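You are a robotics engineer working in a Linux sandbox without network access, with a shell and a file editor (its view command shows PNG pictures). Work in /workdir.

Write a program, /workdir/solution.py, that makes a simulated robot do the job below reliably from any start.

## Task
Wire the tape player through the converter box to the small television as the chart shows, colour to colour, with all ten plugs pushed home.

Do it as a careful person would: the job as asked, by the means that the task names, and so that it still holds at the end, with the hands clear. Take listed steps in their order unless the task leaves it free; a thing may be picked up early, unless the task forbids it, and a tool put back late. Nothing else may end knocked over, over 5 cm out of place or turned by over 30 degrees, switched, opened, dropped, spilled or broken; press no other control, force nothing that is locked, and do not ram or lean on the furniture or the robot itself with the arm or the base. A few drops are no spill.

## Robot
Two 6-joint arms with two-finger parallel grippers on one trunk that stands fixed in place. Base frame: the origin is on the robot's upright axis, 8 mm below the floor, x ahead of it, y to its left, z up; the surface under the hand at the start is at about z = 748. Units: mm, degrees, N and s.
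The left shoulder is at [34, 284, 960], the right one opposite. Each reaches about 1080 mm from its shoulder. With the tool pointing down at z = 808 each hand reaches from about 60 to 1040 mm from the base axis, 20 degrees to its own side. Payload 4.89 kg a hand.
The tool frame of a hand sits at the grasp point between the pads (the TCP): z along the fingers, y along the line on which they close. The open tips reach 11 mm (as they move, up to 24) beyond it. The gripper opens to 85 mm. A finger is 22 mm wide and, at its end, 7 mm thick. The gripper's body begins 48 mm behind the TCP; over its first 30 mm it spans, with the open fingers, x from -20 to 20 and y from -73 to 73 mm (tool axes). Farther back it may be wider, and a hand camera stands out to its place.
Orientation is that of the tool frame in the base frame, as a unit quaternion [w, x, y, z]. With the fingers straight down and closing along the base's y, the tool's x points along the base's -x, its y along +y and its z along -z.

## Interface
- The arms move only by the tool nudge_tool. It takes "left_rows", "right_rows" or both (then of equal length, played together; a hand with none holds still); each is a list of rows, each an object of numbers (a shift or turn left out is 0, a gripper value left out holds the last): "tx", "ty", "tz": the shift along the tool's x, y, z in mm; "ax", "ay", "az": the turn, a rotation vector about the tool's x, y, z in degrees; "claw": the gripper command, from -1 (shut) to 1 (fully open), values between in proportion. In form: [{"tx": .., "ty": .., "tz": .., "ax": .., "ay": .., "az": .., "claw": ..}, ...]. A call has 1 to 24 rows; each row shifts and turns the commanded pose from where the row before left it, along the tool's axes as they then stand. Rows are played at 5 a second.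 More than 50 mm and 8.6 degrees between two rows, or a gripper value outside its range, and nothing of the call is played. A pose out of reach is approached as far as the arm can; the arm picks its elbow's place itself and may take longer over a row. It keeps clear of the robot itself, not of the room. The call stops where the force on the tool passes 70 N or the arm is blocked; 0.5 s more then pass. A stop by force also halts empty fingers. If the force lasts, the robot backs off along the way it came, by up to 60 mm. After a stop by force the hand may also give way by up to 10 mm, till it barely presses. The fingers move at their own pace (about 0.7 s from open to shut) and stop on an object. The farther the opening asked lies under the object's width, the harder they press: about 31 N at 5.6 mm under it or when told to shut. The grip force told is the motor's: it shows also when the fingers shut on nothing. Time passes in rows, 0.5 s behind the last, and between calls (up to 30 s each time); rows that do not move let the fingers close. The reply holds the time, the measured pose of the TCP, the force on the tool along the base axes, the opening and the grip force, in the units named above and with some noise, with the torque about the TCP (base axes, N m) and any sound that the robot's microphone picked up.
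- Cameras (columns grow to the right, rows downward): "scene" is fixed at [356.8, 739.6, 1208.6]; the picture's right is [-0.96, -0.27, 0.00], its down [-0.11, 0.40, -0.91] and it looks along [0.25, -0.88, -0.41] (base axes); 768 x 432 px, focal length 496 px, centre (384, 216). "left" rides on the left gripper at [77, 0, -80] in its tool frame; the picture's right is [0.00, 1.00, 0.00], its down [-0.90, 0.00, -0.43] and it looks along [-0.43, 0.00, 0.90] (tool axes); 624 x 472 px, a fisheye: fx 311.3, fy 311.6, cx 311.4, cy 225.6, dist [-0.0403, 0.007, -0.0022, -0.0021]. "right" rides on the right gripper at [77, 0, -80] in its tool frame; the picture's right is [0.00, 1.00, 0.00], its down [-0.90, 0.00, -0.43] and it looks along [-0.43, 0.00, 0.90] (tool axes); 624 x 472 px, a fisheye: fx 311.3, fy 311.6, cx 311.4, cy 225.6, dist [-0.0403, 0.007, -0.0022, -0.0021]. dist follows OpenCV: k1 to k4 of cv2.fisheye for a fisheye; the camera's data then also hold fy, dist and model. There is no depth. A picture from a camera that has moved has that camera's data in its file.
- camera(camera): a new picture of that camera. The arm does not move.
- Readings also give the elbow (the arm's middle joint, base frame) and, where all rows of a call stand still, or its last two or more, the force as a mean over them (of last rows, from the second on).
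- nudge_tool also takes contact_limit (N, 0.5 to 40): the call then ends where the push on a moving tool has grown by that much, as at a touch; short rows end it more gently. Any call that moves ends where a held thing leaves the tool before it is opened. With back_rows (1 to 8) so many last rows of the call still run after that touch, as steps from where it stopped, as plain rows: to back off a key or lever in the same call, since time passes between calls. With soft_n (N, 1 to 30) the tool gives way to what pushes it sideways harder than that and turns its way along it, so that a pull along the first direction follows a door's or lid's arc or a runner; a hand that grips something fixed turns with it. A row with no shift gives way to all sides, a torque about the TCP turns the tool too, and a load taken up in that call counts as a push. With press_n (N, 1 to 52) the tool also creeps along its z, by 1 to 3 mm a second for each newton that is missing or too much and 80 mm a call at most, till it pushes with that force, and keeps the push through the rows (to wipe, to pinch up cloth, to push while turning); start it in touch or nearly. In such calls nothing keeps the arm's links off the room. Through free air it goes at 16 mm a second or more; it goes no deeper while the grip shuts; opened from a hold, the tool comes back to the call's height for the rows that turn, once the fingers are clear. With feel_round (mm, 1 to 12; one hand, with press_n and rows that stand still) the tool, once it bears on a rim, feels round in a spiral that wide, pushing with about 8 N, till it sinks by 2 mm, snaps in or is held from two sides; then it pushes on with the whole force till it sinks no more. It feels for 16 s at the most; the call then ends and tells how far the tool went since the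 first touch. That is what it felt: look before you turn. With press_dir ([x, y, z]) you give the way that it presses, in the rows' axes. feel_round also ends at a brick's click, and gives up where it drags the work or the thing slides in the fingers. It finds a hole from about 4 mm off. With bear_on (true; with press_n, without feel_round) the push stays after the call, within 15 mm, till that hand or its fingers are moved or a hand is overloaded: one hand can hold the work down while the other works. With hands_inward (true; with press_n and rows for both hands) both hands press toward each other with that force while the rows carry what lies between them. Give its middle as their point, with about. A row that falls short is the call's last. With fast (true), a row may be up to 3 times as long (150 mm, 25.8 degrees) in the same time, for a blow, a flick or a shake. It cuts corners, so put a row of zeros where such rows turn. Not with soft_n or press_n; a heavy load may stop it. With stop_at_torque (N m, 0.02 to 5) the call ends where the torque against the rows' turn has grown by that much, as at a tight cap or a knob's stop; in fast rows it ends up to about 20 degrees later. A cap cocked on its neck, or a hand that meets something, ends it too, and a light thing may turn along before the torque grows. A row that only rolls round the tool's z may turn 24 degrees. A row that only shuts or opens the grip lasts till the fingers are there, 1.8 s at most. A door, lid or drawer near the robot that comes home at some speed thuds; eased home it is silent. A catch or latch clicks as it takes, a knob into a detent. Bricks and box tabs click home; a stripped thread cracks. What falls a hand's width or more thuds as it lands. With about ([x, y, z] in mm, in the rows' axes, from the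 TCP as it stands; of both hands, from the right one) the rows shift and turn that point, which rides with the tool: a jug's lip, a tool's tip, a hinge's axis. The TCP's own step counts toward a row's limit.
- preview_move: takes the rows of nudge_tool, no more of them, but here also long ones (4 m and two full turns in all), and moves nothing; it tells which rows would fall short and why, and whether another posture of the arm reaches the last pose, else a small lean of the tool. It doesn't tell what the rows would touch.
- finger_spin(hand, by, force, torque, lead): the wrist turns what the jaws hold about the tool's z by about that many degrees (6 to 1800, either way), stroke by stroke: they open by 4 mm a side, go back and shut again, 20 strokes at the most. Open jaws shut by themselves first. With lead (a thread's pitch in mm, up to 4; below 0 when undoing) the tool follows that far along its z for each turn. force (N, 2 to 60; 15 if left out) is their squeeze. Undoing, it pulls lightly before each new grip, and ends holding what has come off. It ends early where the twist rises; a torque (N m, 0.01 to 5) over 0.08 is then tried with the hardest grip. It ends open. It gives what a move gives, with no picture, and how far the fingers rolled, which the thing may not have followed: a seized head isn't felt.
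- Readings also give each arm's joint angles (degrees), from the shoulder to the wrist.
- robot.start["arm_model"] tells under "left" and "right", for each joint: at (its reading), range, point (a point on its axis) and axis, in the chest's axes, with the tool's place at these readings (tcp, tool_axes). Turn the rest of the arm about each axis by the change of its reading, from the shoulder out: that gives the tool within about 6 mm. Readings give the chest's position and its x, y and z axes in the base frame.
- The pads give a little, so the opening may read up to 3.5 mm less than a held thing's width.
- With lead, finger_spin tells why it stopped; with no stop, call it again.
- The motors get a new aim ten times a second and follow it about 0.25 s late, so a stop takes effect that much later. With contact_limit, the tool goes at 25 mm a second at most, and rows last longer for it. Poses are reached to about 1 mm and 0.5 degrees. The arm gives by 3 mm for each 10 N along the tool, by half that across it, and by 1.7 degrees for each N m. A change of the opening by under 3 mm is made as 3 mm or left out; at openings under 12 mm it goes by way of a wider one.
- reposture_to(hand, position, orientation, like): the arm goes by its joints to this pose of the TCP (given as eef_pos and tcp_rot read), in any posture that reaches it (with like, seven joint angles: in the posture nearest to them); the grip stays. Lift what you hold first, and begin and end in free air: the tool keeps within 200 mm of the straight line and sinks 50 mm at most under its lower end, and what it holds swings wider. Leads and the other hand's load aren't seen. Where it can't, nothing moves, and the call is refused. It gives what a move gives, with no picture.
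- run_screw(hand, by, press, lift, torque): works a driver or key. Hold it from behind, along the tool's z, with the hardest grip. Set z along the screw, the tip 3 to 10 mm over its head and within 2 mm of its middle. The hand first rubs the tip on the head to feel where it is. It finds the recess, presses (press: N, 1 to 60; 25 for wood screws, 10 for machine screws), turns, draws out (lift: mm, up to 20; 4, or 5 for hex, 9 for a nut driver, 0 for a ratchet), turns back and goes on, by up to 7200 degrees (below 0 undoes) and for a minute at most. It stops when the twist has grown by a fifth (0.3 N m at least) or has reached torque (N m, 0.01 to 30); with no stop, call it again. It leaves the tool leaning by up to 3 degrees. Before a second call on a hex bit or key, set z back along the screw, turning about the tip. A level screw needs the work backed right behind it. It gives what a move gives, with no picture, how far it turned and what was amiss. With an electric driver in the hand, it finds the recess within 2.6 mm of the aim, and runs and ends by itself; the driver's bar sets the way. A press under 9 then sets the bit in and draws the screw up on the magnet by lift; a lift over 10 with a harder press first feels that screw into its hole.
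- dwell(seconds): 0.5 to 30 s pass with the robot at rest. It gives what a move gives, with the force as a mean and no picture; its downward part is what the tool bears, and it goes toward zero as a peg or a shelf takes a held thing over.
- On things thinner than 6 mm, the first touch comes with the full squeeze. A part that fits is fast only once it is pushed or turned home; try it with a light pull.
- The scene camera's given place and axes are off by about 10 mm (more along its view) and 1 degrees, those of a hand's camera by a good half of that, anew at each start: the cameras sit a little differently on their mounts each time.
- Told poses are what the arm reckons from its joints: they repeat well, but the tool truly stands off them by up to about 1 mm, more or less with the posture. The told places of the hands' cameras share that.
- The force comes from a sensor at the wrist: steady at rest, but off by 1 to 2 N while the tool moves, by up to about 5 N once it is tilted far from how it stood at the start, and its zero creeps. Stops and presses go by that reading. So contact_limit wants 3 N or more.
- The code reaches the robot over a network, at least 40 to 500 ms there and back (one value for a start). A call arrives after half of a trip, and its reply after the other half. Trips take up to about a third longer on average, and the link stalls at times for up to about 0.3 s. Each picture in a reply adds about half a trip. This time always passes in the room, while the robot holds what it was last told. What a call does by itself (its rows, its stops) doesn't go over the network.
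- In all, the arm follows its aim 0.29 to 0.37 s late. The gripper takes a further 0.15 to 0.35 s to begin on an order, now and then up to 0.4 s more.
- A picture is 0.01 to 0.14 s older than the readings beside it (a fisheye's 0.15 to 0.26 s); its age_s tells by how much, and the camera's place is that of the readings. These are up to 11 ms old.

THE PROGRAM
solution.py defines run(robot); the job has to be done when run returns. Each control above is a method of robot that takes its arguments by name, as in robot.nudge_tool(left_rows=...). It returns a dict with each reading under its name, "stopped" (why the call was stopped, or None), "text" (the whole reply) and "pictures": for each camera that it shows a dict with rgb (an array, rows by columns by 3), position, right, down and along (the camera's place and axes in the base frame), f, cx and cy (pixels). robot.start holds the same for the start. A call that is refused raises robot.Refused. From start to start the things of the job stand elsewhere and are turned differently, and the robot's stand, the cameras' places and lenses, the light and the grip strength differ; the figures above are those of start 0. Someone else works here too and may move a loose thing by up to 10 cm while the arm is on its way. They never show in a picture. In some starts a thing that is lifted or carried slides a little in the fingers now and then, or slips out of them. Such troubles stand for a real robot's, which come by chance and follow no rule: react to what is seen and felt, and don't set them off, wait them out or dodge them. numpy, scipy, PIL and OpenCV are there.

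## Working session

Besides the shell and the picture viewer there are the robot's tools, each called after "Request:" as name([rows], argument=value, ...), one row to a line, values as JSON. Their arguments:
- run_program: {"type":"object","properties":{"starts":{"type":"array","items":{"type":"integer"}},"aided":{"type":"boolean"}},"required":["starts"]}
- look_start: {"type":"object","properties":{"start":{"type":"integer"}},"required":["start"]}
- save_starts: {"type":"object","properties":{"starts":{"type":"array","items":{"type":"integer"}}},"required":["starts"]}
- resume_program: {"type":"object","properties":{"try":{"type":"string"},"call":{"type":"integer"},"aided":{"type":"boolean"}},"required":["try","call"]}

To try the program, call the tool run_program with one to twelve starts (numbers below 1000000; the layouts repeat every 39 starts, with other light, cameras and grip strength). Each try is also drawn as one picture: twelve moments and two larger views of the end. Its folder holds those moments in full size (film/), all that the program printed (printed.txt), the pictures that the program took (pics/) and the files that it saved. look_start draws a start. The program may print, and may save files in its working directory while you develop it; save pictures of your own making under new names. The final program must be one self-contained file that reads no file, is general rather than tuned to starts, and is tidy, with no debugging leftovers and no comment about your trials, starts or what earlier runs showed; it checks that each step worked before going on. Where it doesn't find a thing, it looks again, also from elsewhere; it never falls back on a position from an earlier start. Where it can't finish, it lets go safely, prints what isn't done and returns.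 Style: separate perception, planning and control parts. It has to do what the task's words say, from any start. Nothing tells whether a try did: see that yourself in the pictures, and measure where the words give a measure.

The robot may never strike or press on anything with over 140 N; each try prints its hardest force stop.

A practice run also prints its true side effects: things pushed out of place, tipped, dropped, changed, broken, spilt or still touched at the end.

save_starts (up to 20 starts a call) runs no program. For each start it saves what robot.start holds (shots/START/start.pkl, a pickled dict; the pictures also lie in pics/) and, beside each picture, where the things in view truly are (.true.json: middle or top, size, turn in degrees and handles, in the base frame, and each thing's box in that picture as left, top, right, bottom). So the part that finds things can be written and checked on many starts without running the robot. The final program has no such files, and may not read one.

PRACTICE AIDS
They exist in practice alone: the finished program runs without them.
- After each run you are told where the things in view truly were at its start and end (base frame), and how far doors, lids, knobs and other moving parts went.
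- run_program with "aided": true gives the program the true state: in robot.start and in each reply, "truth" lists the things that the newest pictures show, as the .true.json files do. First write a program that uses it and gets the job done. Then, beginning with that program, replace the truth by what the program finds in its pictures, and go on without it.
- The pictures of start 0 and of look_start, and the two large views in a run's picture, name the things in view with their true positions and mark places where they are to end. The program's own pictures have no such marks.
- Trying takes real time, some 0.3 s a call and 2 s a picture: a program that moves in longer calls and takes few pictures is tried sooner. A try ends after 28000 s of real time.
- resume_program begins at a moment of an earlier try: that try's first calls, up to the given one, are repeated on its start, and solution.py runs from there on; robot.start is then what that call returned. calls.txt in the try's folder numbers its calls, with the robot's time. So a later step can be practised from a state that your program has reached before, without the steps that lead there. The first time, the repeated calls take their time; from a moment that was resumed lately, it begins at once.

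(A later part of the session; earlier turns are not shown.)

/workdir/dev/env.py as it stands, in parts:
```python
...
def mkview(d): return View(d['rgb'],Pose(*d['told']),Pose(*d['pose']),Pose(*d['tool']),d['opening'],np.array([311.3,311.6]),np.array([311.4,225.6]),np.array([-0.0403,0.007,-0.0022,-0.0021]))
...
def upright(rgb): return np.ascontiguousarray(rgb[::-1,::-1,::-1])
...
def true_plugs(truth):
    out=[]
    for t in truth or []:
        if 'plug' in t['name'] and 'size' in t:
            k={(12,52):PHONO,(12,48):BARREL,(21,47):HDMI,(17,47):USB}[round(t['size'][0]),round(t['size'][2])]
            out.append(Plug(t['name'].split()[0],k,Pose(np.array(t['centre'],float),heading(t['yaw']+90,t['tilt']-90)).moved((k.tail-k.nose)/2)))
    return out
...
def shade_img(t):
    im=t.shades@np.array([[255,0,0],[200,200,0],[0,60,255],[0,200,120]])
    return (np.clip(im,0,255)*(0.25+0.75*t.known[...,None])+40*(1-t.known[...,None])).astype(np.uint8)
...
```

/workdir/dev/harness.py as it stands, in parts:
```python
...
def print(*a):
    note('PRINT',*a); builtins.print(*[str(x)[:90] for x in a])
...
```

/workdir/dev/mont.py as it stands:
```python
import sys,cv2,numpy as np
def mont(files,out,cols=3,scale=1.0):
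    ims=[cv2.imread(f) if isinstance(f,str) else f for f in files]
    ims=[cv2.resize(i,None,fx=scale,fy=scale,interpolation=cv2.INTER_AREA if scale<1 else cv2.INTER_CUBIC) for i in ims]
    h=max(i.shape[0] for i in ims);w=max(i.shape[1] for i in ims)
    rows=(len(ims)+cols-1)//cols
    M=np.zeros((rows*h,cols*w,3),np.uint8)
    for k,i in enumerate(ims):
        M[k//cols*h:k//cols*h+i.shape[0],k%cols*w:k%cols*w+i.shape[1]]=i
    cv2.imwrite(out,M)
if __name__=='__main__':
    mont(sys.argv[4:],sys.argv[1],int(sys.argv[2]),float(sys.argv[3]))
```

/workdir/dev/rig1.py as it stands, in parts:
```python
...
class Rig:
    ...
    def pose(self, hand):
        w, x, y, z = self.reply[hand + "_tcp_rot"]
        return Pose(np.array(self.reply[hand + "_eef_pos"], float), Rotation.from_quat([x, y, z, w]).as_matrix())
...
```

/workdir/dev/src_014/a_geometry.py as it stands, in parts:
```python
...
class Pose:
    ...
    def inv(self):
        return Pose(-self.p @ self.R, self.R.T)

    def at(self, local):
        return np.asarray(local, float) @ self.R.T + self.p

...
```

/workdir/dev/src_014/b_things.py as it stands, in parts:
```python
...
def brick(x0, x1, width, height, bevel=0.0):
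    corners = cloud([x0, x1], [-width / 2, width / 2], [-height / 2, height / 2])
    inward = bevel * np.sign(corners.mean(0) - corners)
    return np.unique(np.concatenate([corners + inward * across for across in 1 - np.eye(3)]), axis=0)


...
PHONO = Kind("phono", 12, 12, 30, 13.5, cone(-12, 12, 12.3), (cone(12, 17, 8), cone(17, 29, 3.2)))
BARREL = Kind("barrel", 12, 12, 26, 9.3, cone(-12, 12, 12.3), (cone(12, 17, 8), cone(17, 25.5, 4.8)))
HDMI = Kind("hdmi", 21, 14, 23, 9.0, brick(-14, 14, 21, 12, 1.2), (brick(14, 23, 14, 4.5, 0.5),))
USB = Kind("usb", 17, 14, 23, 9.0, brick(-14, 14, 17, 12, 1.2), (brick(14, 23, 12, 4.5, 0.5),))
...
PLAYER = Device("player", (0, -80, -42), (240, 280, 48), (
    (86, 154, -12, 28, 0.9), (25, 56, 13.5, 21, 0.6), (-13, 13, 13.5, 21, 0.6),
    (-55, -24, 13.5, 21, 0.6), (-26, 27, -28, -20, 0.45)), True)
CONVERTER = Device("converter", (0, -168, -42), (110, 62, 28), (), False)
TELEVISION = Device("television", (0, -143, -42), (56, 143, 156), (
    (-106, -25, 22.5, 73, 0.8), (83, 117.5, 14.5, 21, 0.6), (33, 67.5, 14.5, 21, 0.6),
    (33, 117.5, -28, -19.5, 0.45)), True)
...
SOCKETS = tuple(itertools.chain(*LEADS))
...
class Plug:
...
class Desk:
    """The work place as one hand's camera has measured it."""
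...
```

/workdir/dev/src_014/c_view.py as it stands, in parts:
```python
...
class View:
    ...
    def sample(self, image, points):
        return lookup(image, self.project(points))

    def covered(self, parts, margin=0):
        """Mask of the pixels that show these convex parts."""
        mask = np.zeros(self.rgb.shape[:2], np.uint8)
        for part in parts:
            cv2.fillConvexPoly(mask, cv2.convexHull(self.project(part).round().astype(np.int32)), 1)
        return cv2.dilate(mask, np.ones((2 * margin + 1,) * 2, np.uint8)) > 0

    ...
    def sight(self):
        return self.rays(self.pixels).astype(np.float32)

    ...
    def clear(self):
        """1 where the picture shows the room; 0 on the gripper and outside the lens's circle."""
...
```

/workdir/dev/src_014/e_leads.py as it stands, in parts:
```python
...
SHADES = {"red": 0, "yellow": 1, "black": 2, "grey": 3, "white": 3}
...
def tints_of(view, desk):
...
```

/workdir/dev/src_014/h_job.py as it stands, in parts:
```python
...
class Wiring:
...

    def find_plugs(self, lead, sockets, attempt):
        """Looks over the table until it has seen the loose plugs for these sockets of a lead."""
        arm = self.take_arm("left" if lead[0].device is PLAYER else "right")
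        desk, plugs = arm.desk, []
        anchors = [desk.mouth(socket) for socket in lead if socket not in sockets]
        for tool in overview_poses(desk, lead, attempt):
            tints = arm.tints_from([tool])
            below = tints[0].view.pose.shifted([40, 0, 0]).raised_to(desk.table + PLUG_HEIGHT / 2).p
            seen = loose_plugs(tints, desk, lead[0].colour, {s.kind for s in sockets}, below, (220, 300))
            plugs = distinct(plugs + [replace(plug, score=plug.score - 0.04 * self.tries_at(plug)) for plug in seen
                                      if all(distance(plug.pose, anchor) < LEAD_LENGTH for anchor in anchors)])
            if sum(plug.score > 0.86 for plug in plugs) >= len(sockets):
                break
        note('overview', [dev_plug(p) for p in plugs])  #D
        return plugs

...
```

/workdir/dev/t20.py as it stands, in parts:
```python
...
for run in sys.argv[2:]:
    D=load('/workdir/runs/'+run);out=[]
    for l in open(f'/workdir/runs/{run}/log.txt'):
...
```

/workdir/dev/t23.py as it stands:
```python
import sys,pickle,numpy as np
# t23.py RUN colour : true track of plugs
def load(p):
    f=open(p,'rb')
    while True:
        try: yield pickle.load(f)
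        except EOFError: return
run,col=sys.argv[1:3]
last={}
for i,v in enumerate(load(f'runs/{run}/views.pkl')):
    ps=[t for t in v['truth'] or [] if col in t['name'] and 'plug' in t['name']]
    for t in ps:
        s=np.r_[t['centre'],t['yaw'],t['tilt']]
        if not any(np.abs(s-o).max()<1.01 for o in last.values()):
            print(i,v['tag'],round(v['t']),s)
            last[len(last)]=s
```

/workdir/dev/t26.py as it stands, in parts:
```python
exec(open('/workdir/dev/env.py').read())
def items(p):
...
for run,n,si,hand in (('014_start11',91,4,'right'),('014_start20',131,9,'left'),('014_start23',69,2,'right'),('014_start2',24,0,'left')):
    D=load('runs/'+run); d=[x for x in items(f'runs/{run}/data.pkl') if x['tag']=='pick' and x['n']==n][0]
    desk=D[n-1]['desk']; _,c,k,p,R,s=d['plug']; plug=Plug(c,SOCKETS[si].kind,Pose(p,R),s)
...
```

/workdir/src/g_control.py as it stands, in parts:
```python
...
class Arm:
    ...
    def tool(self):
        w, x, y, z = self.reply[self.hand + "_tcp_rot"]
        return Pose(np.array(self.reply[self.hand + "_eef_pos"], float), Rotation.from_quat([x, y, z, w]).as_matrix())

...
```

View /workdir/dev/m.png

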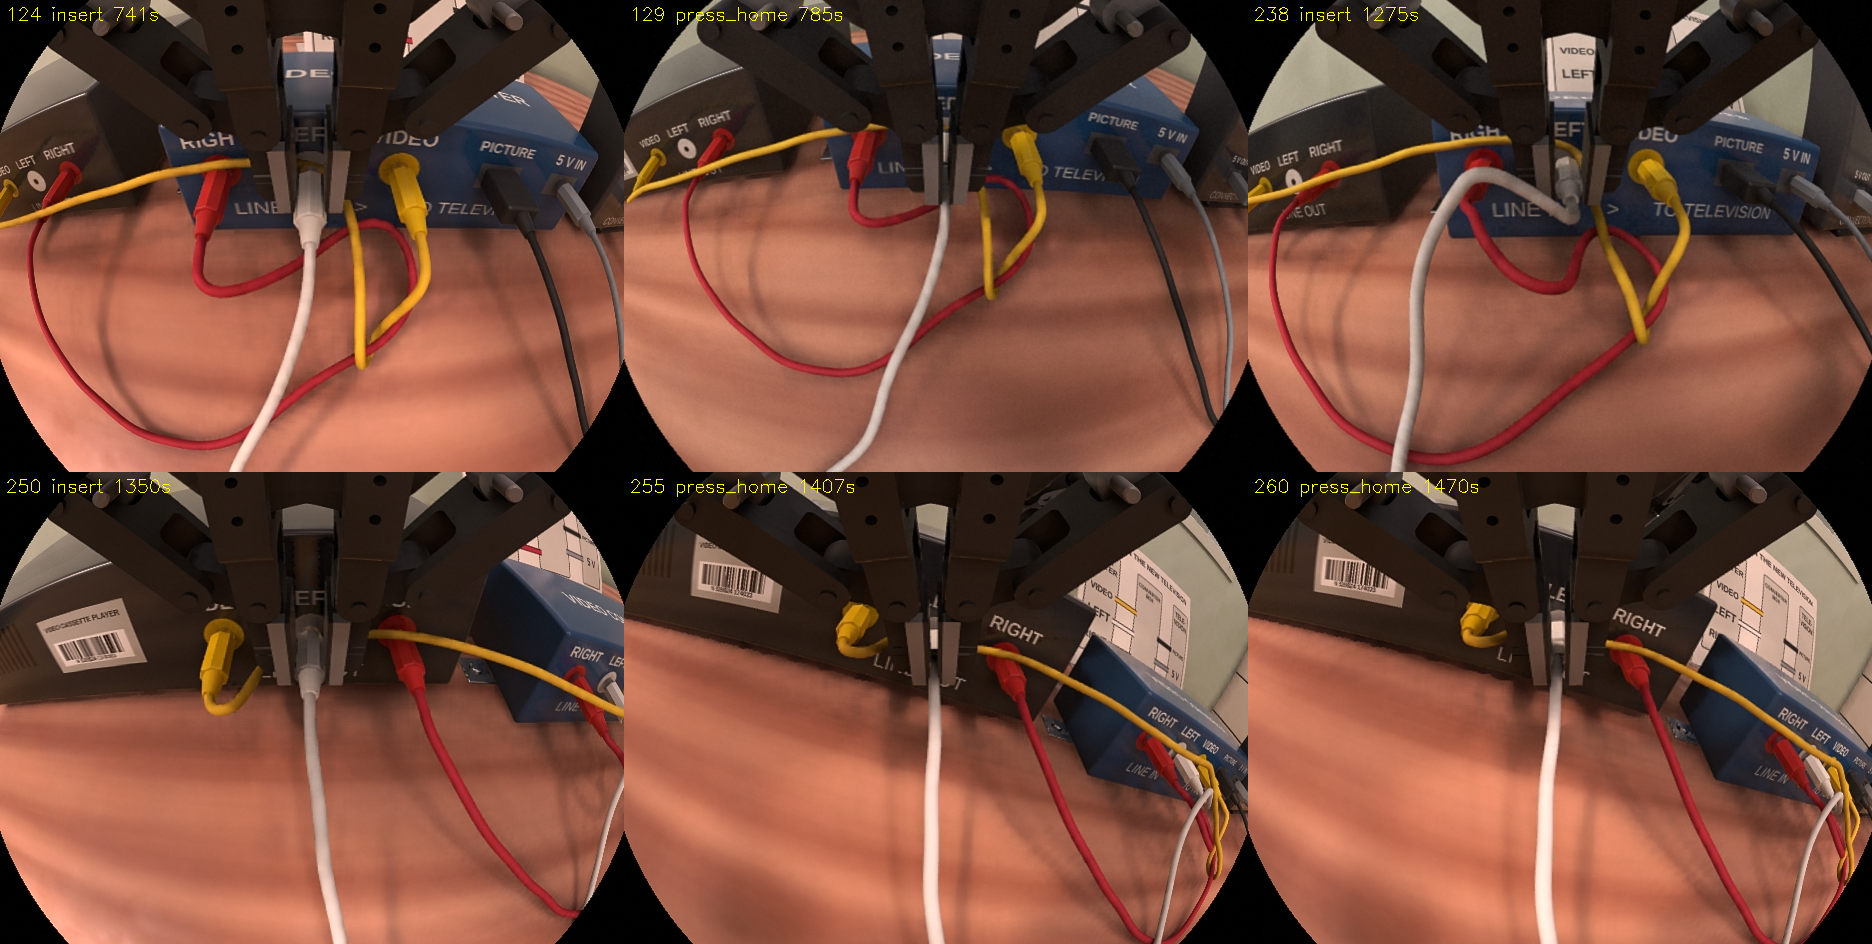

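```bash
cd /workdir && W=165 dev/lg 015_start34 "=====|PRINT|HAUL|brace|push|PULL|STOP.*70|grasp|gripped|held|close|mouth" | sed -n '/black plug/,/yellow plug/p' | head -40; echo; W=165 dev/lg 015_start27 "=====|PRINT|HAUL|no brace|push|PULL|STOP.*70|grasp|gripped|held|close" | sed -n '/grey plug/,/yellow plug/p' | head -40
```

```text
[228s v42] ===== black plug in the television right
[234s v44] mouth 0.81 [-0.43 -0.31 -0.03] -0.1
[245s v48] close ['hdmi [680 -213 741] y-20 p1 s0.98 err[-0.2 0.2 -0.9] 0 1']
[245s v48] grasp open 37 snags 0 cost -2 tilt 31 entry None cord 28 tries 1
[258s v50] gripped 20.8 [-0.1 0.12 -0.22]
[270s v52] held 0.96 nose [0.3 -0. 0.3] TRUE [0.2 -0. 1.1] pitch -1 nose [0.2 -0. 0.7]
[288s v52] braced [0.16 -0.77 -0.62] [-1.49 0.74 -15.68] [1.85 1.83 34.35]
[305s v53] push 0 0 home 9.5 TRUE [-0.2 0.4 0.4] pitch -1 nose [-0.2 0.5 -0.1]
[321s v54] ===== black plug in the converter right
[328s v56] mouth 1.0 [0.05 -0.25 -0.08] 0.0
[339s v60] close ['hdmi [713 -109 741] y-8 p2 s0.98 err[0.6 0.1 -0.9] -0 2']
[339s v60] grasp open 37 snags 0 cost -2 tilt 16 entry None cord 25 tries 1
[352s v62] gripped 20.8 [0.82 0.61 -0.04]
[364s v64] held 0.98 nose [0.2 -0. -0.] TRUE [-0.3 0.1 -0.2] pitch -2 nose [-0.3 0.1 -1.]
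[386s v65] push 0 0 home 9.3 TRUE [-0.6 -0.1 0.6] pitch -1 nose [-0.6 -0.2 0.2]
[394s v66] ===== grey plug in the converter right
[400s v68] mouth 1.0 [0.38 -0.3 0.09] 0.0
[411s v72] close ['barrel [608 -124 742] y-7 p1 s0.97 err[-0.3 -0.2 0.2] -0 1']
[411s v72] grasp open 28 snags 5 cost 21 tilt 3 entry [12. 0. 0.] cord 25 tries 1
[427s v74] gripped 12.5 [-0. 0.68 -1.92]
[439s v76] held 0.97 nose [8.5 0.4 10.] TRUE [5.3 0.8 5.7] pitch 17 nose [3.2 -6.4 13.1]
[465s v77] push 0 0 firm 3.6 TRUE [-3.2 -0.7 7.1] pitch -5 nose [-3.5 2.6 4.7]
[476s v79] mouth 1.0 [0.18 -0.31 0.06] 0.0
[482s v81] PRINT grey lead: the grey plug in the converter has to be put in again
[484s v82] ===== grey plug in the converter right
[491s v84] mouth 1.0 [-0.08 -0.09 0.09] 0.0
[502s v88] close ['barrel [760 -116 742] y-20 p1 s0.98 err[-0.5 -0.2 0.2] 0 1', 'barrel [826 -158 740] y-25 p-39 s0.64 FALSE']
[502s v88] grasp None cord 29 tries 1
[502s v88] HAUL open 20.0 snags 0 cost -2 tilt 3 entry None [-37.05 -0. -5.38] by [-74.42 3.18 0.] [-0.7 0. -13.39]
[516s v90] gripped 2.9 [0.13 -0.59 -0.56]
[531s v92] ===== grey plug in the converter right
[538s v94] mouth 1.0 [0.05 -0.42 0.02] 0.0
[549s v98] close ['barrel [686 -105 742] y-15 p1 s0.98 err[-0.2 -0. -0.3] 1 1']
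[549s v98] grasp open 28 snags 0 cost -2 tilt 15 entry None cord 28 tries 1
[562s v100] gripped 12.5 [0.02 -0.51 -0.39]
[572s v102] held 0.98 nose [0.1 -0.1 0.2] TRUE [0.1 0.3 -0.] pitch -1 nose [0.1 0.4 -0.5]
[595s v103] push 0 0 home 9.3 TRUE [-0. -0.5 -0.4] pitch 0 nose [-0. -0.6 -0.2]
[602s v104] ===== grey plug in the television right
[608s v106] mouth 0.25 None 1.9
[618s v109] mouth 0.66 [0.41 -0.08 0.01] -0.2

[411s v77] ===== grey plug in the converter right
[427s v83] close ['barrel [615 -191 754] y-34 p0 s0.75 err[-0.6 0.2 0.4] -0 0']
[427s v83] grasp open 28 snags 0 cost 6 tilt 14 entry [12. 0. 0.] cord 29 tries 1
[446s v85] gripped 12.6 [0.48 0.25 -0.14]
[457s v87] held 0.95 nose [-0. 0.1 -0.2] TRUE [0.1 -0.1 -0.3] pitch 0 nose [0.1 -0.6 -0.2]
[477s v88] push 0 0 home 8.4 TRUE [-0.3 0.2 -0.6] pitch 0 nose [-0.3 -0.2 -0.5]
[492s v91] ===== grey plug in the television right
[507s v97] close ['usb [510 -242 747] y-93 p7 s0.87 FALSE']
[507s v97] grasp open 23 snags 143 cost 171 tilt 36 entry [-34.64 20. 0.] cord 29 tries 1
[507s v97] HAUL open 20.0 snags 0 cost 10 tilt 3 entry [6. 10.39 0.] [-39.91 4.2 25.43] by [112.04 -26.43 0.] [-4.71 0. -89.82]
[524s v99] gripped 0.0 [-0.52 -0.11 0.82]
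[527s v99] PRINT grey lead: the fingers shut to 0 mm instead of 4 mm
[549s v104] ===== grey plug in the television right
[565s v110] close ['usb [487 -438 745] y82 p16 s0.71 FALSE']
[565s v110] grasp open 33 snags 2 cost 34 tilt 36 entry [20. 0. 0.] cord 29 tries 1
[582s v112] gripped 0.0 [0.03 1.09 -0.28]
[586s v112] PRINT grey lead: the fingers shut to 0 mm instead of 17 mm
[609s v117] ===== grey plug in the television right
[625s v123] close ['usb [511 -238 738] y-89 p-5 s0.86 FALSE']
[625s v123] grasp open 23 snags 114 cost 176 tilt 25 entry [40. 0. 0.] cord 27 tries 2
[645s v125] gripped 0.0 [-1. 1.51 -1.51]
[649s v125] PRINT grey lead: the fingers shut to 0 mm instead of 17 mm
[661s v128] ===== grey plug in the television right
[676s v134] close ['usb [510 -258 749] y-87 p-7 s0.89 FALSE', 'usb [548 -283 756] y-69 p-1 s0.62 err[-1.1 -0.2 2.6] 0 -1']
[676s v134] grasp open 27 snags 130 cost 157 tilt 23 entry [34.64 20. 0.] cord 29 tries 3
[676s v134] HAUL open 20.0 snags 3 cost 19 tilt 3 entry [-30. 0. 0.] [-85.92 7.8 -13.55] by [59.41 -36.76 0.] [-4.4 0. -83.96]
[697s v136] gripped 3.3 [0.56 -0.82 -0.18]
[715s v139] ===== grey plug in the television right
[730s v145] close ['usb [639 -284 755] y-51 p-0 s0.91 err[-0.1 0.5 1.7] 1 -0']
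[730s v145] grasp open 33 snags 2 cost 8 tilt 30 entry [6. -10.39 0.] cord 29 tries 1
[745s v147] gripped 17.0 [-1.47 1.05 -1.91]
[755s v149] held 0.94 nose [0.4 -0.2 0.] TRUE [0.3 0.2 -1.1] pitch 0 nose [0.3 0.3 -1.]
[789s v150] push 0 0 home 9.4 TRUE [0. 0.7 -0.7] pitch 1 nose [0. 0.8 -0.4]
[810s v151] ===== yellow plug in the converter left
```

```bash
cd /workdir && W=135 dev/lg 015_start42 "=====|PRINT|HAUL|no brace|push|PULL|STOP.*70|grasp|gripped|close" | sed 's/TRUE.*//; s/cord 29//; s/entry None//' | sed -n '/black plug/,$p' | head -100
```

```text
[242s v42] ===== black plug in the television right
[261s v48] close ['hdmi [716 -166 744] y-70 p0 s0.98 err[0.8 0.3 -1.5] 0 0']
[261s v48] grasp open 37 snags 0 cost -2 tilt 30   tries 1
[277s v50] gripped 20.8 [0.06 -0.55 -0.01]
[333s v53] push 0 0 home 9.2 
[350s v54] ===== black plug in the converter right
[369s v60] close ['hdmi [754 -42 744] y53 p-3 s0.96 err[-0.4 -1.1 -2.2] 0 -1']
[369s v60] grasp open 37 snags 30 cost 36 tilt 11 entry [0. 12. 0.]  tries 1
[389s v62] gripped 20.8 [-0.25 0.01 -0.47]
[399s v62] PRINT black lead: the plug has slipped out of the fingers
[410s v65] ===== black plug in the converter right
[427s v71] close ['hdmi [754 -40 745] y50 p-9 s0.93 err[-0.7 -1.4 -2.] -0 -3']
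[427s v71] grasp open 37 snags 5 cost 11 tilt 5 entry [0. 12. 0.]  tries 2
[427s v71] HAUL open 20.0 snags 0 cost 0 tilt 3  [-47.76 0.43 -8.28] by [7.45 11.77 0.] [4.44 -0. 84.68]
[442s v73] gripped 2.8 [0.21 0.12 0.02]
[458s v75] ===== black plug in the converter right
[477s v81] close ['hdmi [770 -61 745] y-4 p-1 s0.97 err[-0.1 -0.2 -1.5] -0 1']
[477s v81] grasp open 37 snags 3 cost 9 tilt 13 entry [12. 0. 0.]  tries 1
[493s v82] PRINT black lead: the fingers came down on something
[516s v87] ===== black plug in the converter right
[535s v93] close ['hdmi [759 -31 745] y19 p-2 s0.95 err[-0.1 -1.3 -1.5] -0 0']
[535s v93] grasp open 37 snags 1 cost 2 tilt 6   tries 3
[549s v95] gripped 20.8 [0.38 0.14 -0.27]
[576s v95] PRINT black lead: the lead is held back
[599s v100] ===== black plug in the converter right
[618s v106] close ['hdmi [757 -32 745] y19 p-4 s0.95 err[0.3 -1.5 -1.1] 0 -1']
[618s v106] grasp open 37 snags 2 cost 8 tilt 10 entry [12. 0. 0.]  tries 4
[618s v106] HAUL open 20.0 snags 0 cost 4 tilt 3  [-66.97 -2.74 -9.92] by [8.37 -34.36 0.] [1.27 0. 24.16]
[633s v108] gripped 2.8 [0.19 -0.59 -0.53]
[648s v110] ===== black plug in the converter right
[665s v116] close ['hdmi [774 -60 744] y8 p-0 s0.96 err[0.1 -1.1 -0.6] 0 1']
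[665s v116] grasp open 37 snags 1 cost 7 tilt 14 entry [12. 0. 0.]  tries 2
[665s v116] HAUL open 20.0 snags 2 cost 6 tilt 3  [-68.49 -3.64 -5.3] by [-6.34 -38.49 0.] [0.7 -0. 13.41]
[679s v118] gripped 3.2 [0.49 0.38 -0.24]
[716s v124] ===== black plug in the converter right
[735s v130] close ['hdmi [766 -63 744] y10 p1 s0.96 err[0.4 -1. -1.] 0 1']
[735s v130] grasp open 37 snags 2 cost 8 tilt 15 entry [12. 0. 0.]  tries 3
[752s v131] PRINT black lead: the fingers came down on something
[754s v132] ===== grey plug in the converter right
[773s v138] close ['barrel [671 -237 745] y1 p2 s0.98 err[-0.8 0. -0.5] -0 1']
[773s v138] grasp open 28 snags 0 cost -2 tilt 16  cord 25 tries 1
[787s v140] gripped 12.5 [0.64 -0.76 -0.12]
[823s v143] push 0 0 home 8.5 
[832s v144] ===== grey plug in the television right
[850s v150] close ['usb [689 -343 745] y-36 p0 s0.97 err[0.2 -0. -0.1] -0 0']
[850s v150] grasp open 33 snags 0 cost -2 tilt 30   tries 1
[865s v152] gripped 17.2 [0.76 -0.02 0.38]
[909s v155] push 0 0 rim 1.4 
[927s v156] push 0 1.5 home 7.4 
[950s v157] ===== yellow plug in the converter left
[967s v163] close ['phono [806 117 746] y13 p0 s0.95 err[-1. 0.6 -0.3] 0 0', 'phono [858 83 747] y18 p-5 s0.94 err[-0.6 0.8 0.5] 0 -0']
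[967s v163] grasp open 28 snags 2 cost 12 tilt 9 entry [0. 12. 0.]  tries 1
[986s v164] PRINT yellow lead: the fingers came down on something
[992s v166] ===== yellow plug in the converter left
[1009s v172] close ['phono [807 119 745] y10 p1 s0.95 err[-0.3 1.2 -0.9] 1 1', 'phono [866 85 746] y34 p-4 s0.94 err[-0.6 1.2 -0.2] -0 
[1009s v172] grasp None  tries 2
[1009s v172] HAUL open 14.0 snags 0 cost 0 tilt 3  [-36.47 -0. -7.41] by [-87.7 0.17 0.] [2.04 0. 38.88]
[1025s v174] gripped 2.8 [-0.09 -0.23 0.34]
[1046s v176] ===== yellow plug in the converter right
[1065s v182] close ['phono [806 115 745] y23 p0 s0.94 err[-0.7 -0.4 -1.] -0 0', 'phono [800 86 746] y24 p-4 s0.94 err[-1.3 -0.6 -0.6] 0
[1065s v182] grasp open 18 snags 0 cost 9 tilt 10 entry [12. 0. 0.]  tries 1
[1082s v184] gripped 12.5 [-0.08 0.48 0.17]
[1123s v187] push 0 0 home 13.4 
[1137s v188] ===== yellow plug in the player left
[1155s v194] close ['phono [806 118 745] y20 p0 s0.95 err[-1. 1.2 -0.9] -0 0']
[1155s v194] grasp open 28 snags 0 cost -2 tilt 14  cord 28 tries 1
[1169s v196] gripped 12.5 [0.01 0.2 -0.04]
[1207s v199] push 0 0 home 12.9 
[1221s v200] ===== white plug in the converter right
[1240s v206] close ['phono [724 53 746] y1 p-0 s0.96 err[-0.9 -0.1 -0.4] 0 -0']
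[1240s v206] grasp open 28 snags 0 cost -2 tilt 14  cord 25 tries 1
[1254s v208] gripped 12.5 [0.05 0.48 -0.75]
[1295s v211] push 0 0 home 12.5 
[1309s v212] ===== white plug in the player left
[1327s v218] close ['phono [704 171 746] y58 p-1 s0.96 err[-0.9 0.1 -0.2] -0 -1']
[1327s v218] grasp open 28 snags 0 cost -2 tilt 13   tries 1
[1340s v220] gripped 12.5 [0.4 0.16 -0.5]
[1379s v223] push 0 0 home 12.9 
[1499s v260] ===== black plug in the converter right
[1518s v266] close ['hdmi [768 -46 744] y44 p-1 s0.90 err[-0.2 -1.5 -1.3] -0 -0']
[1518s v266] grasp open 37 snags 8 cost 14 tilt 13 entry [0. 40. 0.]  tries 1
[1536s v268] gripped 21.2 [0.05 0.01 0.16]
[1562s v268] PRINT black lead: the lead is held back
[1585s v273] ===== black plug in the converter right
[1603s v279] close ['hdmi [762 -55 755] y43 p8 s0.94 err[-0.9 -0.6 -1.3] -1 0']
[1603s v279] grasp open 37 snags 2 cost 8 tilt 22 entry [20. 34.64 0.]  tries 4
[1603s v279] HAUL open 20.0 snags 0 cost 4 tilt 3  [-67.67 3.01 -5.6] by [-11.01 -27.56 0.] [2.51 0. 47.95]
[1619s v281] gripped 2.8 [-0.37 0.37 -0.3]
[1633s v283] ===== black plug in the converter right
[1650s v289] close ['hdmi [795 -104 744] y15 p0 s0.95 err[0.4 -0.7 -1.1] -0 0']
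[1650s v289] grasp open 37 snags 8 cost 14 tilt 14 entry [-10.39 -6. 0.]  tries 1
[1666s v291] gripped 20.8 [0.15 0.39 0.71]
[1703s v294] push 0 0 home 9.8 
[1841s v334] PRINT All ten plugs are home.
```

```bash
cd /workdir && cat > dev/vv.py <<'EOF'
# vv.py RUN:i,j,k RUN:i ... -> dev/m.png (scaled)
exec(open('/workdir/dev/env.py').read())
ims=[]
for a in sys.argv[1:]:
    run,idx=a.split(':'); D=load('/workdir/runs/'+run)
    for i in map(int,idx.split(',')):
        im=upright(D[i]['rgb']); cv2.putText(im,f"{run[9:]} {i} {D[i]['tag']} {D[i]['t']:.0f}s",(5,20),0,0.7,(0,255,255),2); ims.append(cv2.resize(im,None,fx=.75,fy=.75,interpolation=cv2.INTER_AREA))
while len(ims)%3 and len(ims)>3: ims.append(ims[0]*0)
cv2.imwrite('/workdir/dev/m.png',np.vstack([np.hstack(ims[i:i+3]) for i in range(0,len(ims),3)]))
EOF
python dev/vv.py 015_start42:57,61,78,94,107,108,117,118,127; python dev/t23.py 015_start34 black | tail -6;  grep -E "STOP" runs/015_start34/log.txt | cut -c1-60,150-200; grep -E "v(73|108|118)\].*STOP" runs/015_start42/log.txt | cut -c1-60,150-200
```

```text
63 inspect 364 [682. -62. 809. -96.  74.]
64 insert 386 [777. -64. 779. -96.  88.]
64 insert 386 [ 758. -268.  778. -100.   90.]
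73 take 427 [777. -64. 778. -95.  90.]
76 insert 465 [ 763. -267.  778. -101.   91.]
77 find_mouth 474 [ 778. -263.  777. -106.   91.]
[284s v52]   STOP stopped in row 8 (left hand): the force on[3.1 1.5 0.7]
[674s v117]   STOP stopped in row 9 (left hand): the force o [2.7 1.8 0.3]
```

View /workdir/dev/m.png

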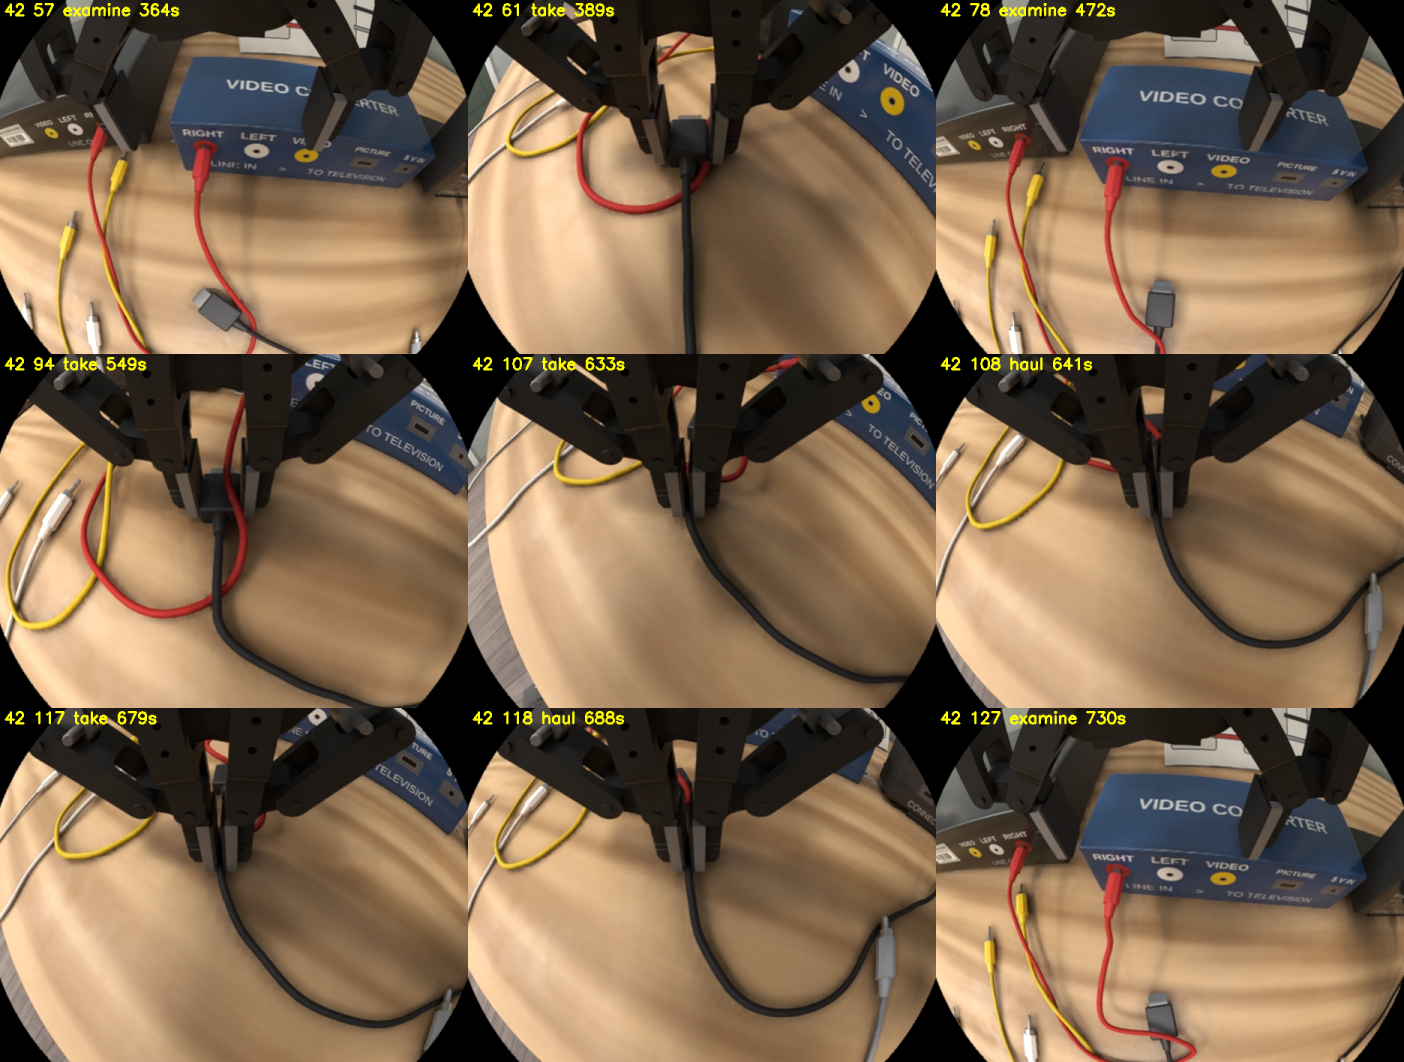

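```bash
cd /workdir && python dev/vv.py 015_start56:121,122,123,247,248,249 015_start34:73,74,76 015_start27:89,94,96
```

```text
(no output)
```

View /workdir/dev/m.png

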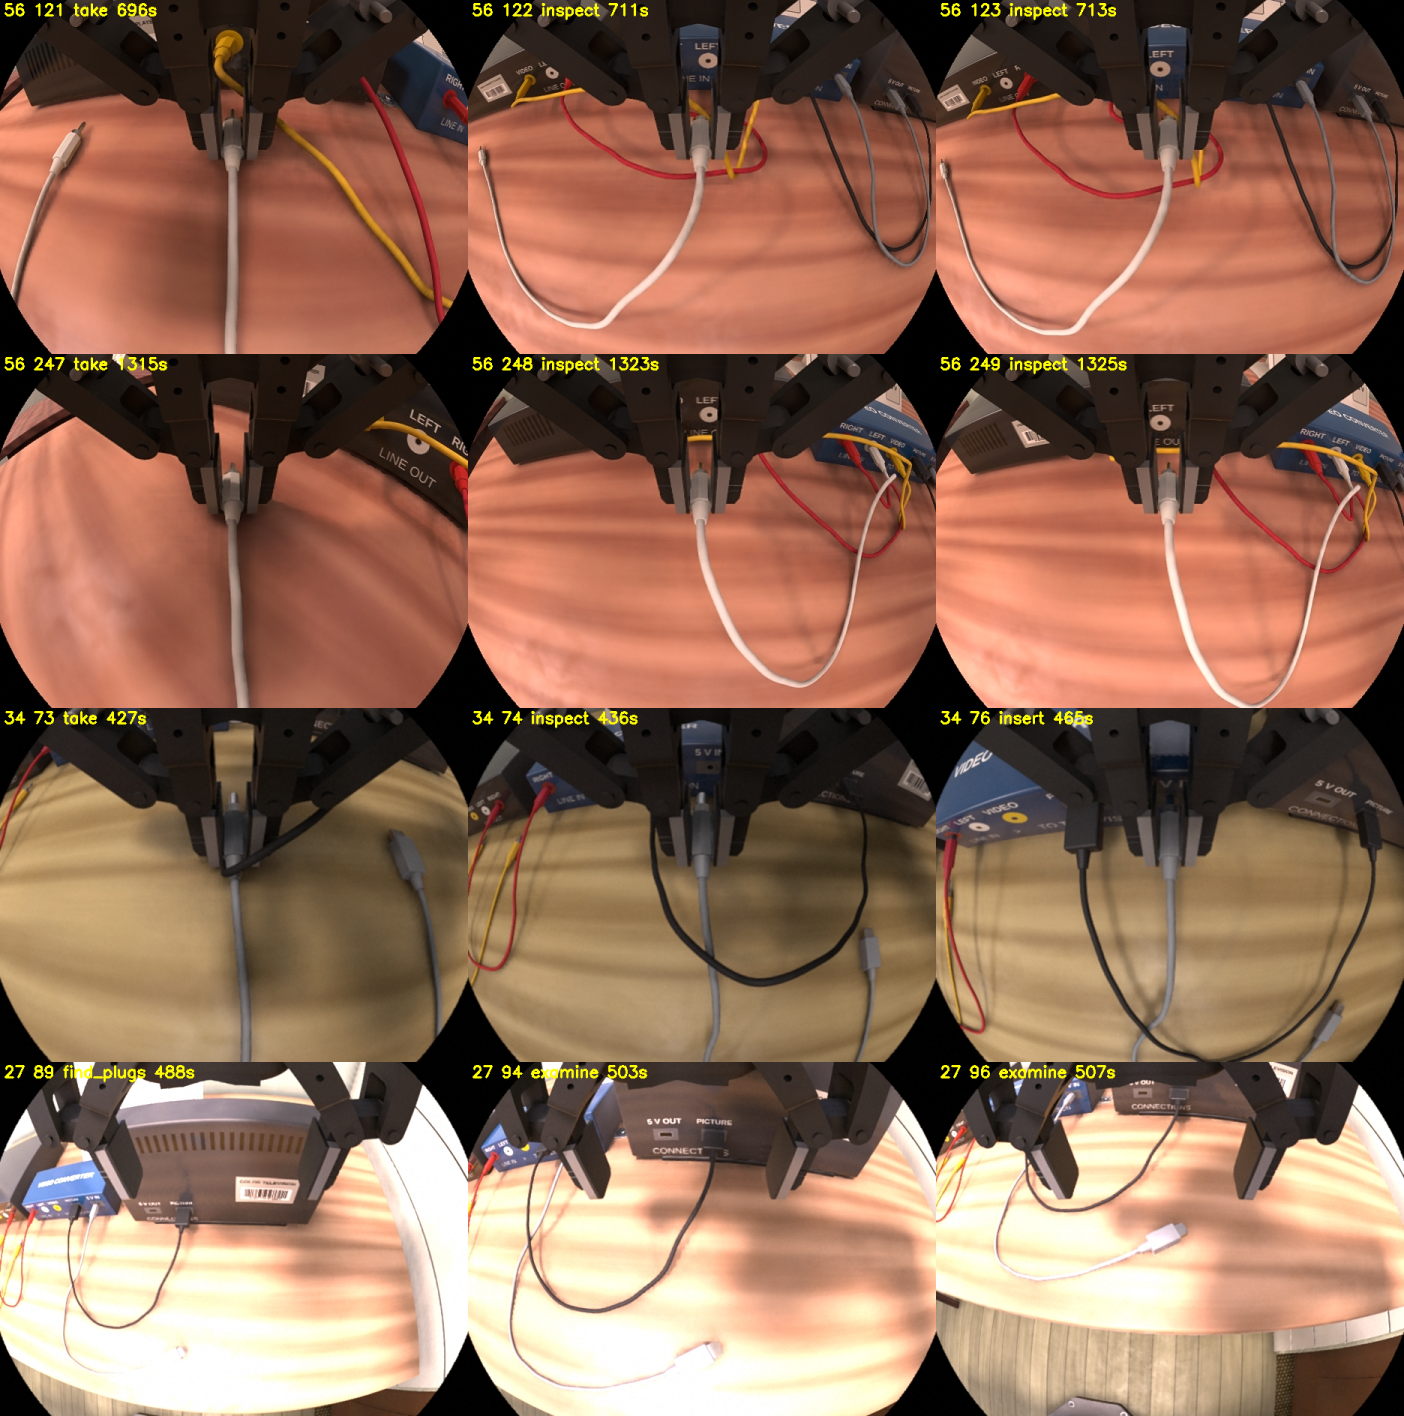

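```bash
cd /workdir && cat >> dev/env.py <<'EOF'
def items(p):
    f=open(p,'rb')
    while True:
        try: yield pickle.load(f)
        except EOFError: return
KINDS={k.name:k for k in (PHONO,BARREL,HDMI,USB)}
def unplug(x): return Plug(x[1],KINDS[x[2]],Pose(x[3],x[4]),x[5])
def load_some(path,keep):
    out={}
    for i,d in enumerate(items(path+'/views.pkl')):
        if keep(i,d):
            d['rgb']=cv2.imdecode(d['png'],1); d['view']=mkview(d)
            d['desk']=Desk({k:Pose(*d['faces'][k.name]) for k in (CONVERTER,PLAYER,TELEVISION) if k.name in d['faces']},d['white'],{SOCKETS[i] for i in d.get('filled',[])})
            out[i]=d
    return out
EOF
cat > dev/t27.py <<'EOF'
exec(open('/workdir/dev/env.py').read())
def foreign(tints,plug):
    view=replace(tints[0].view,pose=tints[0].view.tool.inv()@tints[0].view.pose)
    area=view.covered([plug.pose.at(brick(8,plug.kind.nose,plug.kind.width,16))])&~view.covered(plug.parts,1)
    others=[i for i in range(4) if i!=SHADES[plug.colour]]
    sh=np.min([t.shades[area][:,others]*t.view.clear[area][:,None] for t in tints],axis=0)
    return sh.sum(0),area.sum()
rows=[];gl=[]
for run in sorted(glob.glob('runs/01[345]_*')):
    H=[x for x in items(run+'/data.pkl') if x['tag']=='held']
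    D=load_some(run,lambda i,d:d['tag'] in('inspect','find_plugs'))
    for h in H:
        n=h['n']; tints=[tints_of(D[i]['view'],D[i]['desk']) for i in (n-2,n-1)]
        p=unplug(h['seen']); f,a=foreign(tints,p)
        rows.append((round(f.max()),run[5:],n-1,p.colour,p.kind.name,f.round(),a))
    s=[((d['rgb'][...,1]>245)&(d['view'].clear>0)&(d['view'].sight[...,2]<-0.7)).sum() for d in D.values() if d['tag']=='find_plugs']
    gl.append((max(s),run[5:]))
for r in sorted(rows,key=lambda r:-r[0])[:16]: print(*r)
print(len(rows),sorted(gl)[::-1][:8])
EOF
time python dev/t27.py
```

```text
453 015_start34 75 grey barrel [  0.   0. 453.] 631
288 015_start18 125 yellow phono [  0. 288.  17.] 537
213 013_start24 135 white phono [  0.   0. 213.] 697
160 015_start56 123 white phono [  0. 160.   0.] 618
126 013_start23 182 white phono [ 18. 126.  11.] 772
123 015_start27 86 grey barrel [123.   0.   0.] 486
116 015_start33 113 yellow phono [  0. 116.   2.] 590
80 015_start56 237 white phono [14. 80.  0.] 400
52 015_start33 65 black hdmi [ 0.  0. 52.] 522
50 013_start20 199 white phono [ 0. 50.  3.] 789
45 014_start20 77 grey barrel [ 0.  0. 45.] 430
40 015_start27 148 grey usb [40.  0.  0.] 386
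33 013_start7 137 white phono [ 0.  0. 33.] 642
32 014_start11 82 black hdmi [ 0.  0. 32.] 449
32 015_start27 56 black hdmi [32.  0.  0.] 478
20 013_start38 63 black hdmi [ 0.  1. 20.] 562
363 [(np.int64(83387), '015_start27'), (np.int64(2212), '015_start42'), (np.int64(646), '013_start20'), (np.int64(642), '014_start11'), (np.int64(416), '014_start22'), (np.int64(323), '015_start56'), (np.int64(300), '013_start23'), (np.int64(237), '014_start20')]
real	2m48.203s
user	2m41.579s
sys	0m6.091s
```

```bash
cd /workdir && cat > dev/t28.py <<'EOF'
exec(open('/workdir/dev/env.py').read())
idx=list(map(int,sys.argv[2:]))
D=load_some('runs/'+sys.argv[1],lambda i,d:i in idx)
cols=[]
for i in idx:
    t=tints_of(D[i]['view'],D[i]['desk'])
    cols.append(cv2.resize(np.vstack([upright(t.view.rgb),upright(shade_img(t))]),None,fx=.6,fy=.6,interpolation=cv2.INTER_AREA))
    for p in true_plugs(D[i]['truth']):
        if p.kind is USB: print(i,t.view.sample(t.view.rgb,p.pose.at([[0,0,5],[0,30,-6],[0,-30,-6]])).tolist(),t.view.sample(t.light,p.pose.at([[0,0,5]])),D[i]['desk'].white)
cv2.imwrite('dev/m.png',np.hstack(cols))
EOF
python dev/t28.py 015_start27 88 93 94 95 96; grep overview runs/015_start27/log.txt | sed -n 5,11p | sed 's/  */ /g' | cut -c1-250
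```

```text
88 [[255, 255, 255], [255, 255, 218], [255, 255, 225]] [0.01] [255.  254.  253.5]
93 [[206, 188, 200], [177, 127, 101], [255, 224, 179]] [-0.09] [255.  254.  253.5]
94 [[255, 255, 255], [255, 253, 214], [254, 254, 249]] [0.06] [255.  254.  253.5]
95 [[255, 255, 255], [255, 255, 239], [255, 255, 255]] [0.01] [255.  254.  253.5]
96 [[254, 243, 253], [209, 148, 121], [254, 230, 186]] [0.08] [255.  254.  253.5]
[411s v77] overview ['barrel [ 615 -192 754] y-35 p-1 s0.90 err[ 0.2 -0.5 -0.2] -1 -1', 'barrel [ 549 -278 754] y-43 p-1 s0.86 WRONG greyusb err[-0.8 -0.8 0.8] -4 -1', 'barrel [732 268 754] y-0 p-0 s0.83 WRONG whitephono err[-0.7 2.1 -0.2] 2 -0', 'ba
[492s v91] overview ['usb [ 551 -278 754] y-65 p-2 s0.88 err[-2.2 0.1 0.8] -3 -2', 'usb [528 -76 754] y-99 p-3 s0.79 FALSE', 'usb [544 86 754] y-94 p-6 s0.72 FALSE', 'usb [604 183 754] y-95 p-1 s0.69 FALSE', 'usb [ 538 -423 754] y86 p-2 s0.68 FALSE',
[549s v104] overview ['usb [ 533 -492 754] y85 p-1 s0.79 FALSE', 'usb [733 266 754] y-6 p-1 s0.74 WRONG whitephono err[-0.4 -0.1 -0.2] -4 -1', 'usb [496 20 753] y85 p-6 s0.71 FALSE', 'usb [604 182 754] y-94 p-0 s0.70 FALSE', 'usb [ 830 -177 754] y-2 
[609s v117] overview ['usb [ 574 -558 754] y86 p1 s0.75 FALSE', 'usb [ 485 -463 754] y87 p-1 s0.74 FALSE', 'usb [ 551 -280 754] y-66 p-1 s0.73 err[-1. -0.9 0.8] -4 -1', 'usb [ 536 -436 754] y84 p-1 s0.70 FALSE', 'usb [ 607 -286 754] y82 p-0 s0.70 FAL
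[661s v128] overview ['usb [ 547 -283 754] y-72 p-2 s0.88 err[-1.2 -0.6 0.8] -3 -2', 'usb [ 538 -420 754] y87 p-2 s0.79 FALSE', 'usb [529 -74 754] y-98 p-3 s0.78 FALSE', 'usb [ 615 -207 754] y-91 p-0 s0.71 FALSE', 'usb [732 267 754] y-5 p-1 s0.71 WRO
[715s v139] overview ['usb [ 639 -284 754] y-52 p2 s0.88 err[0.1 0.7 0.8] 0 2', 'usb [ 539 -410 754] y87 p-2 s0.79 FALSE', 'usb [529 -80 754] y-97 p-4 s0.77 FALSE', 'usb [499 83 753] y-100 p-10 s0.64 FALSE', 'usb [ 521 -169 753] y-99 p-6 s0.62 FALSE'
[810s v151] overview ['phono [718 117 753] y-16 p-1 s0.93 err[-2.5 -0.9 -0.7] 0 -1', 'phono [748 223 753] y-14 p-1 s0.90 err[-4.4 -0.3 -0.7] 1 -1']
```

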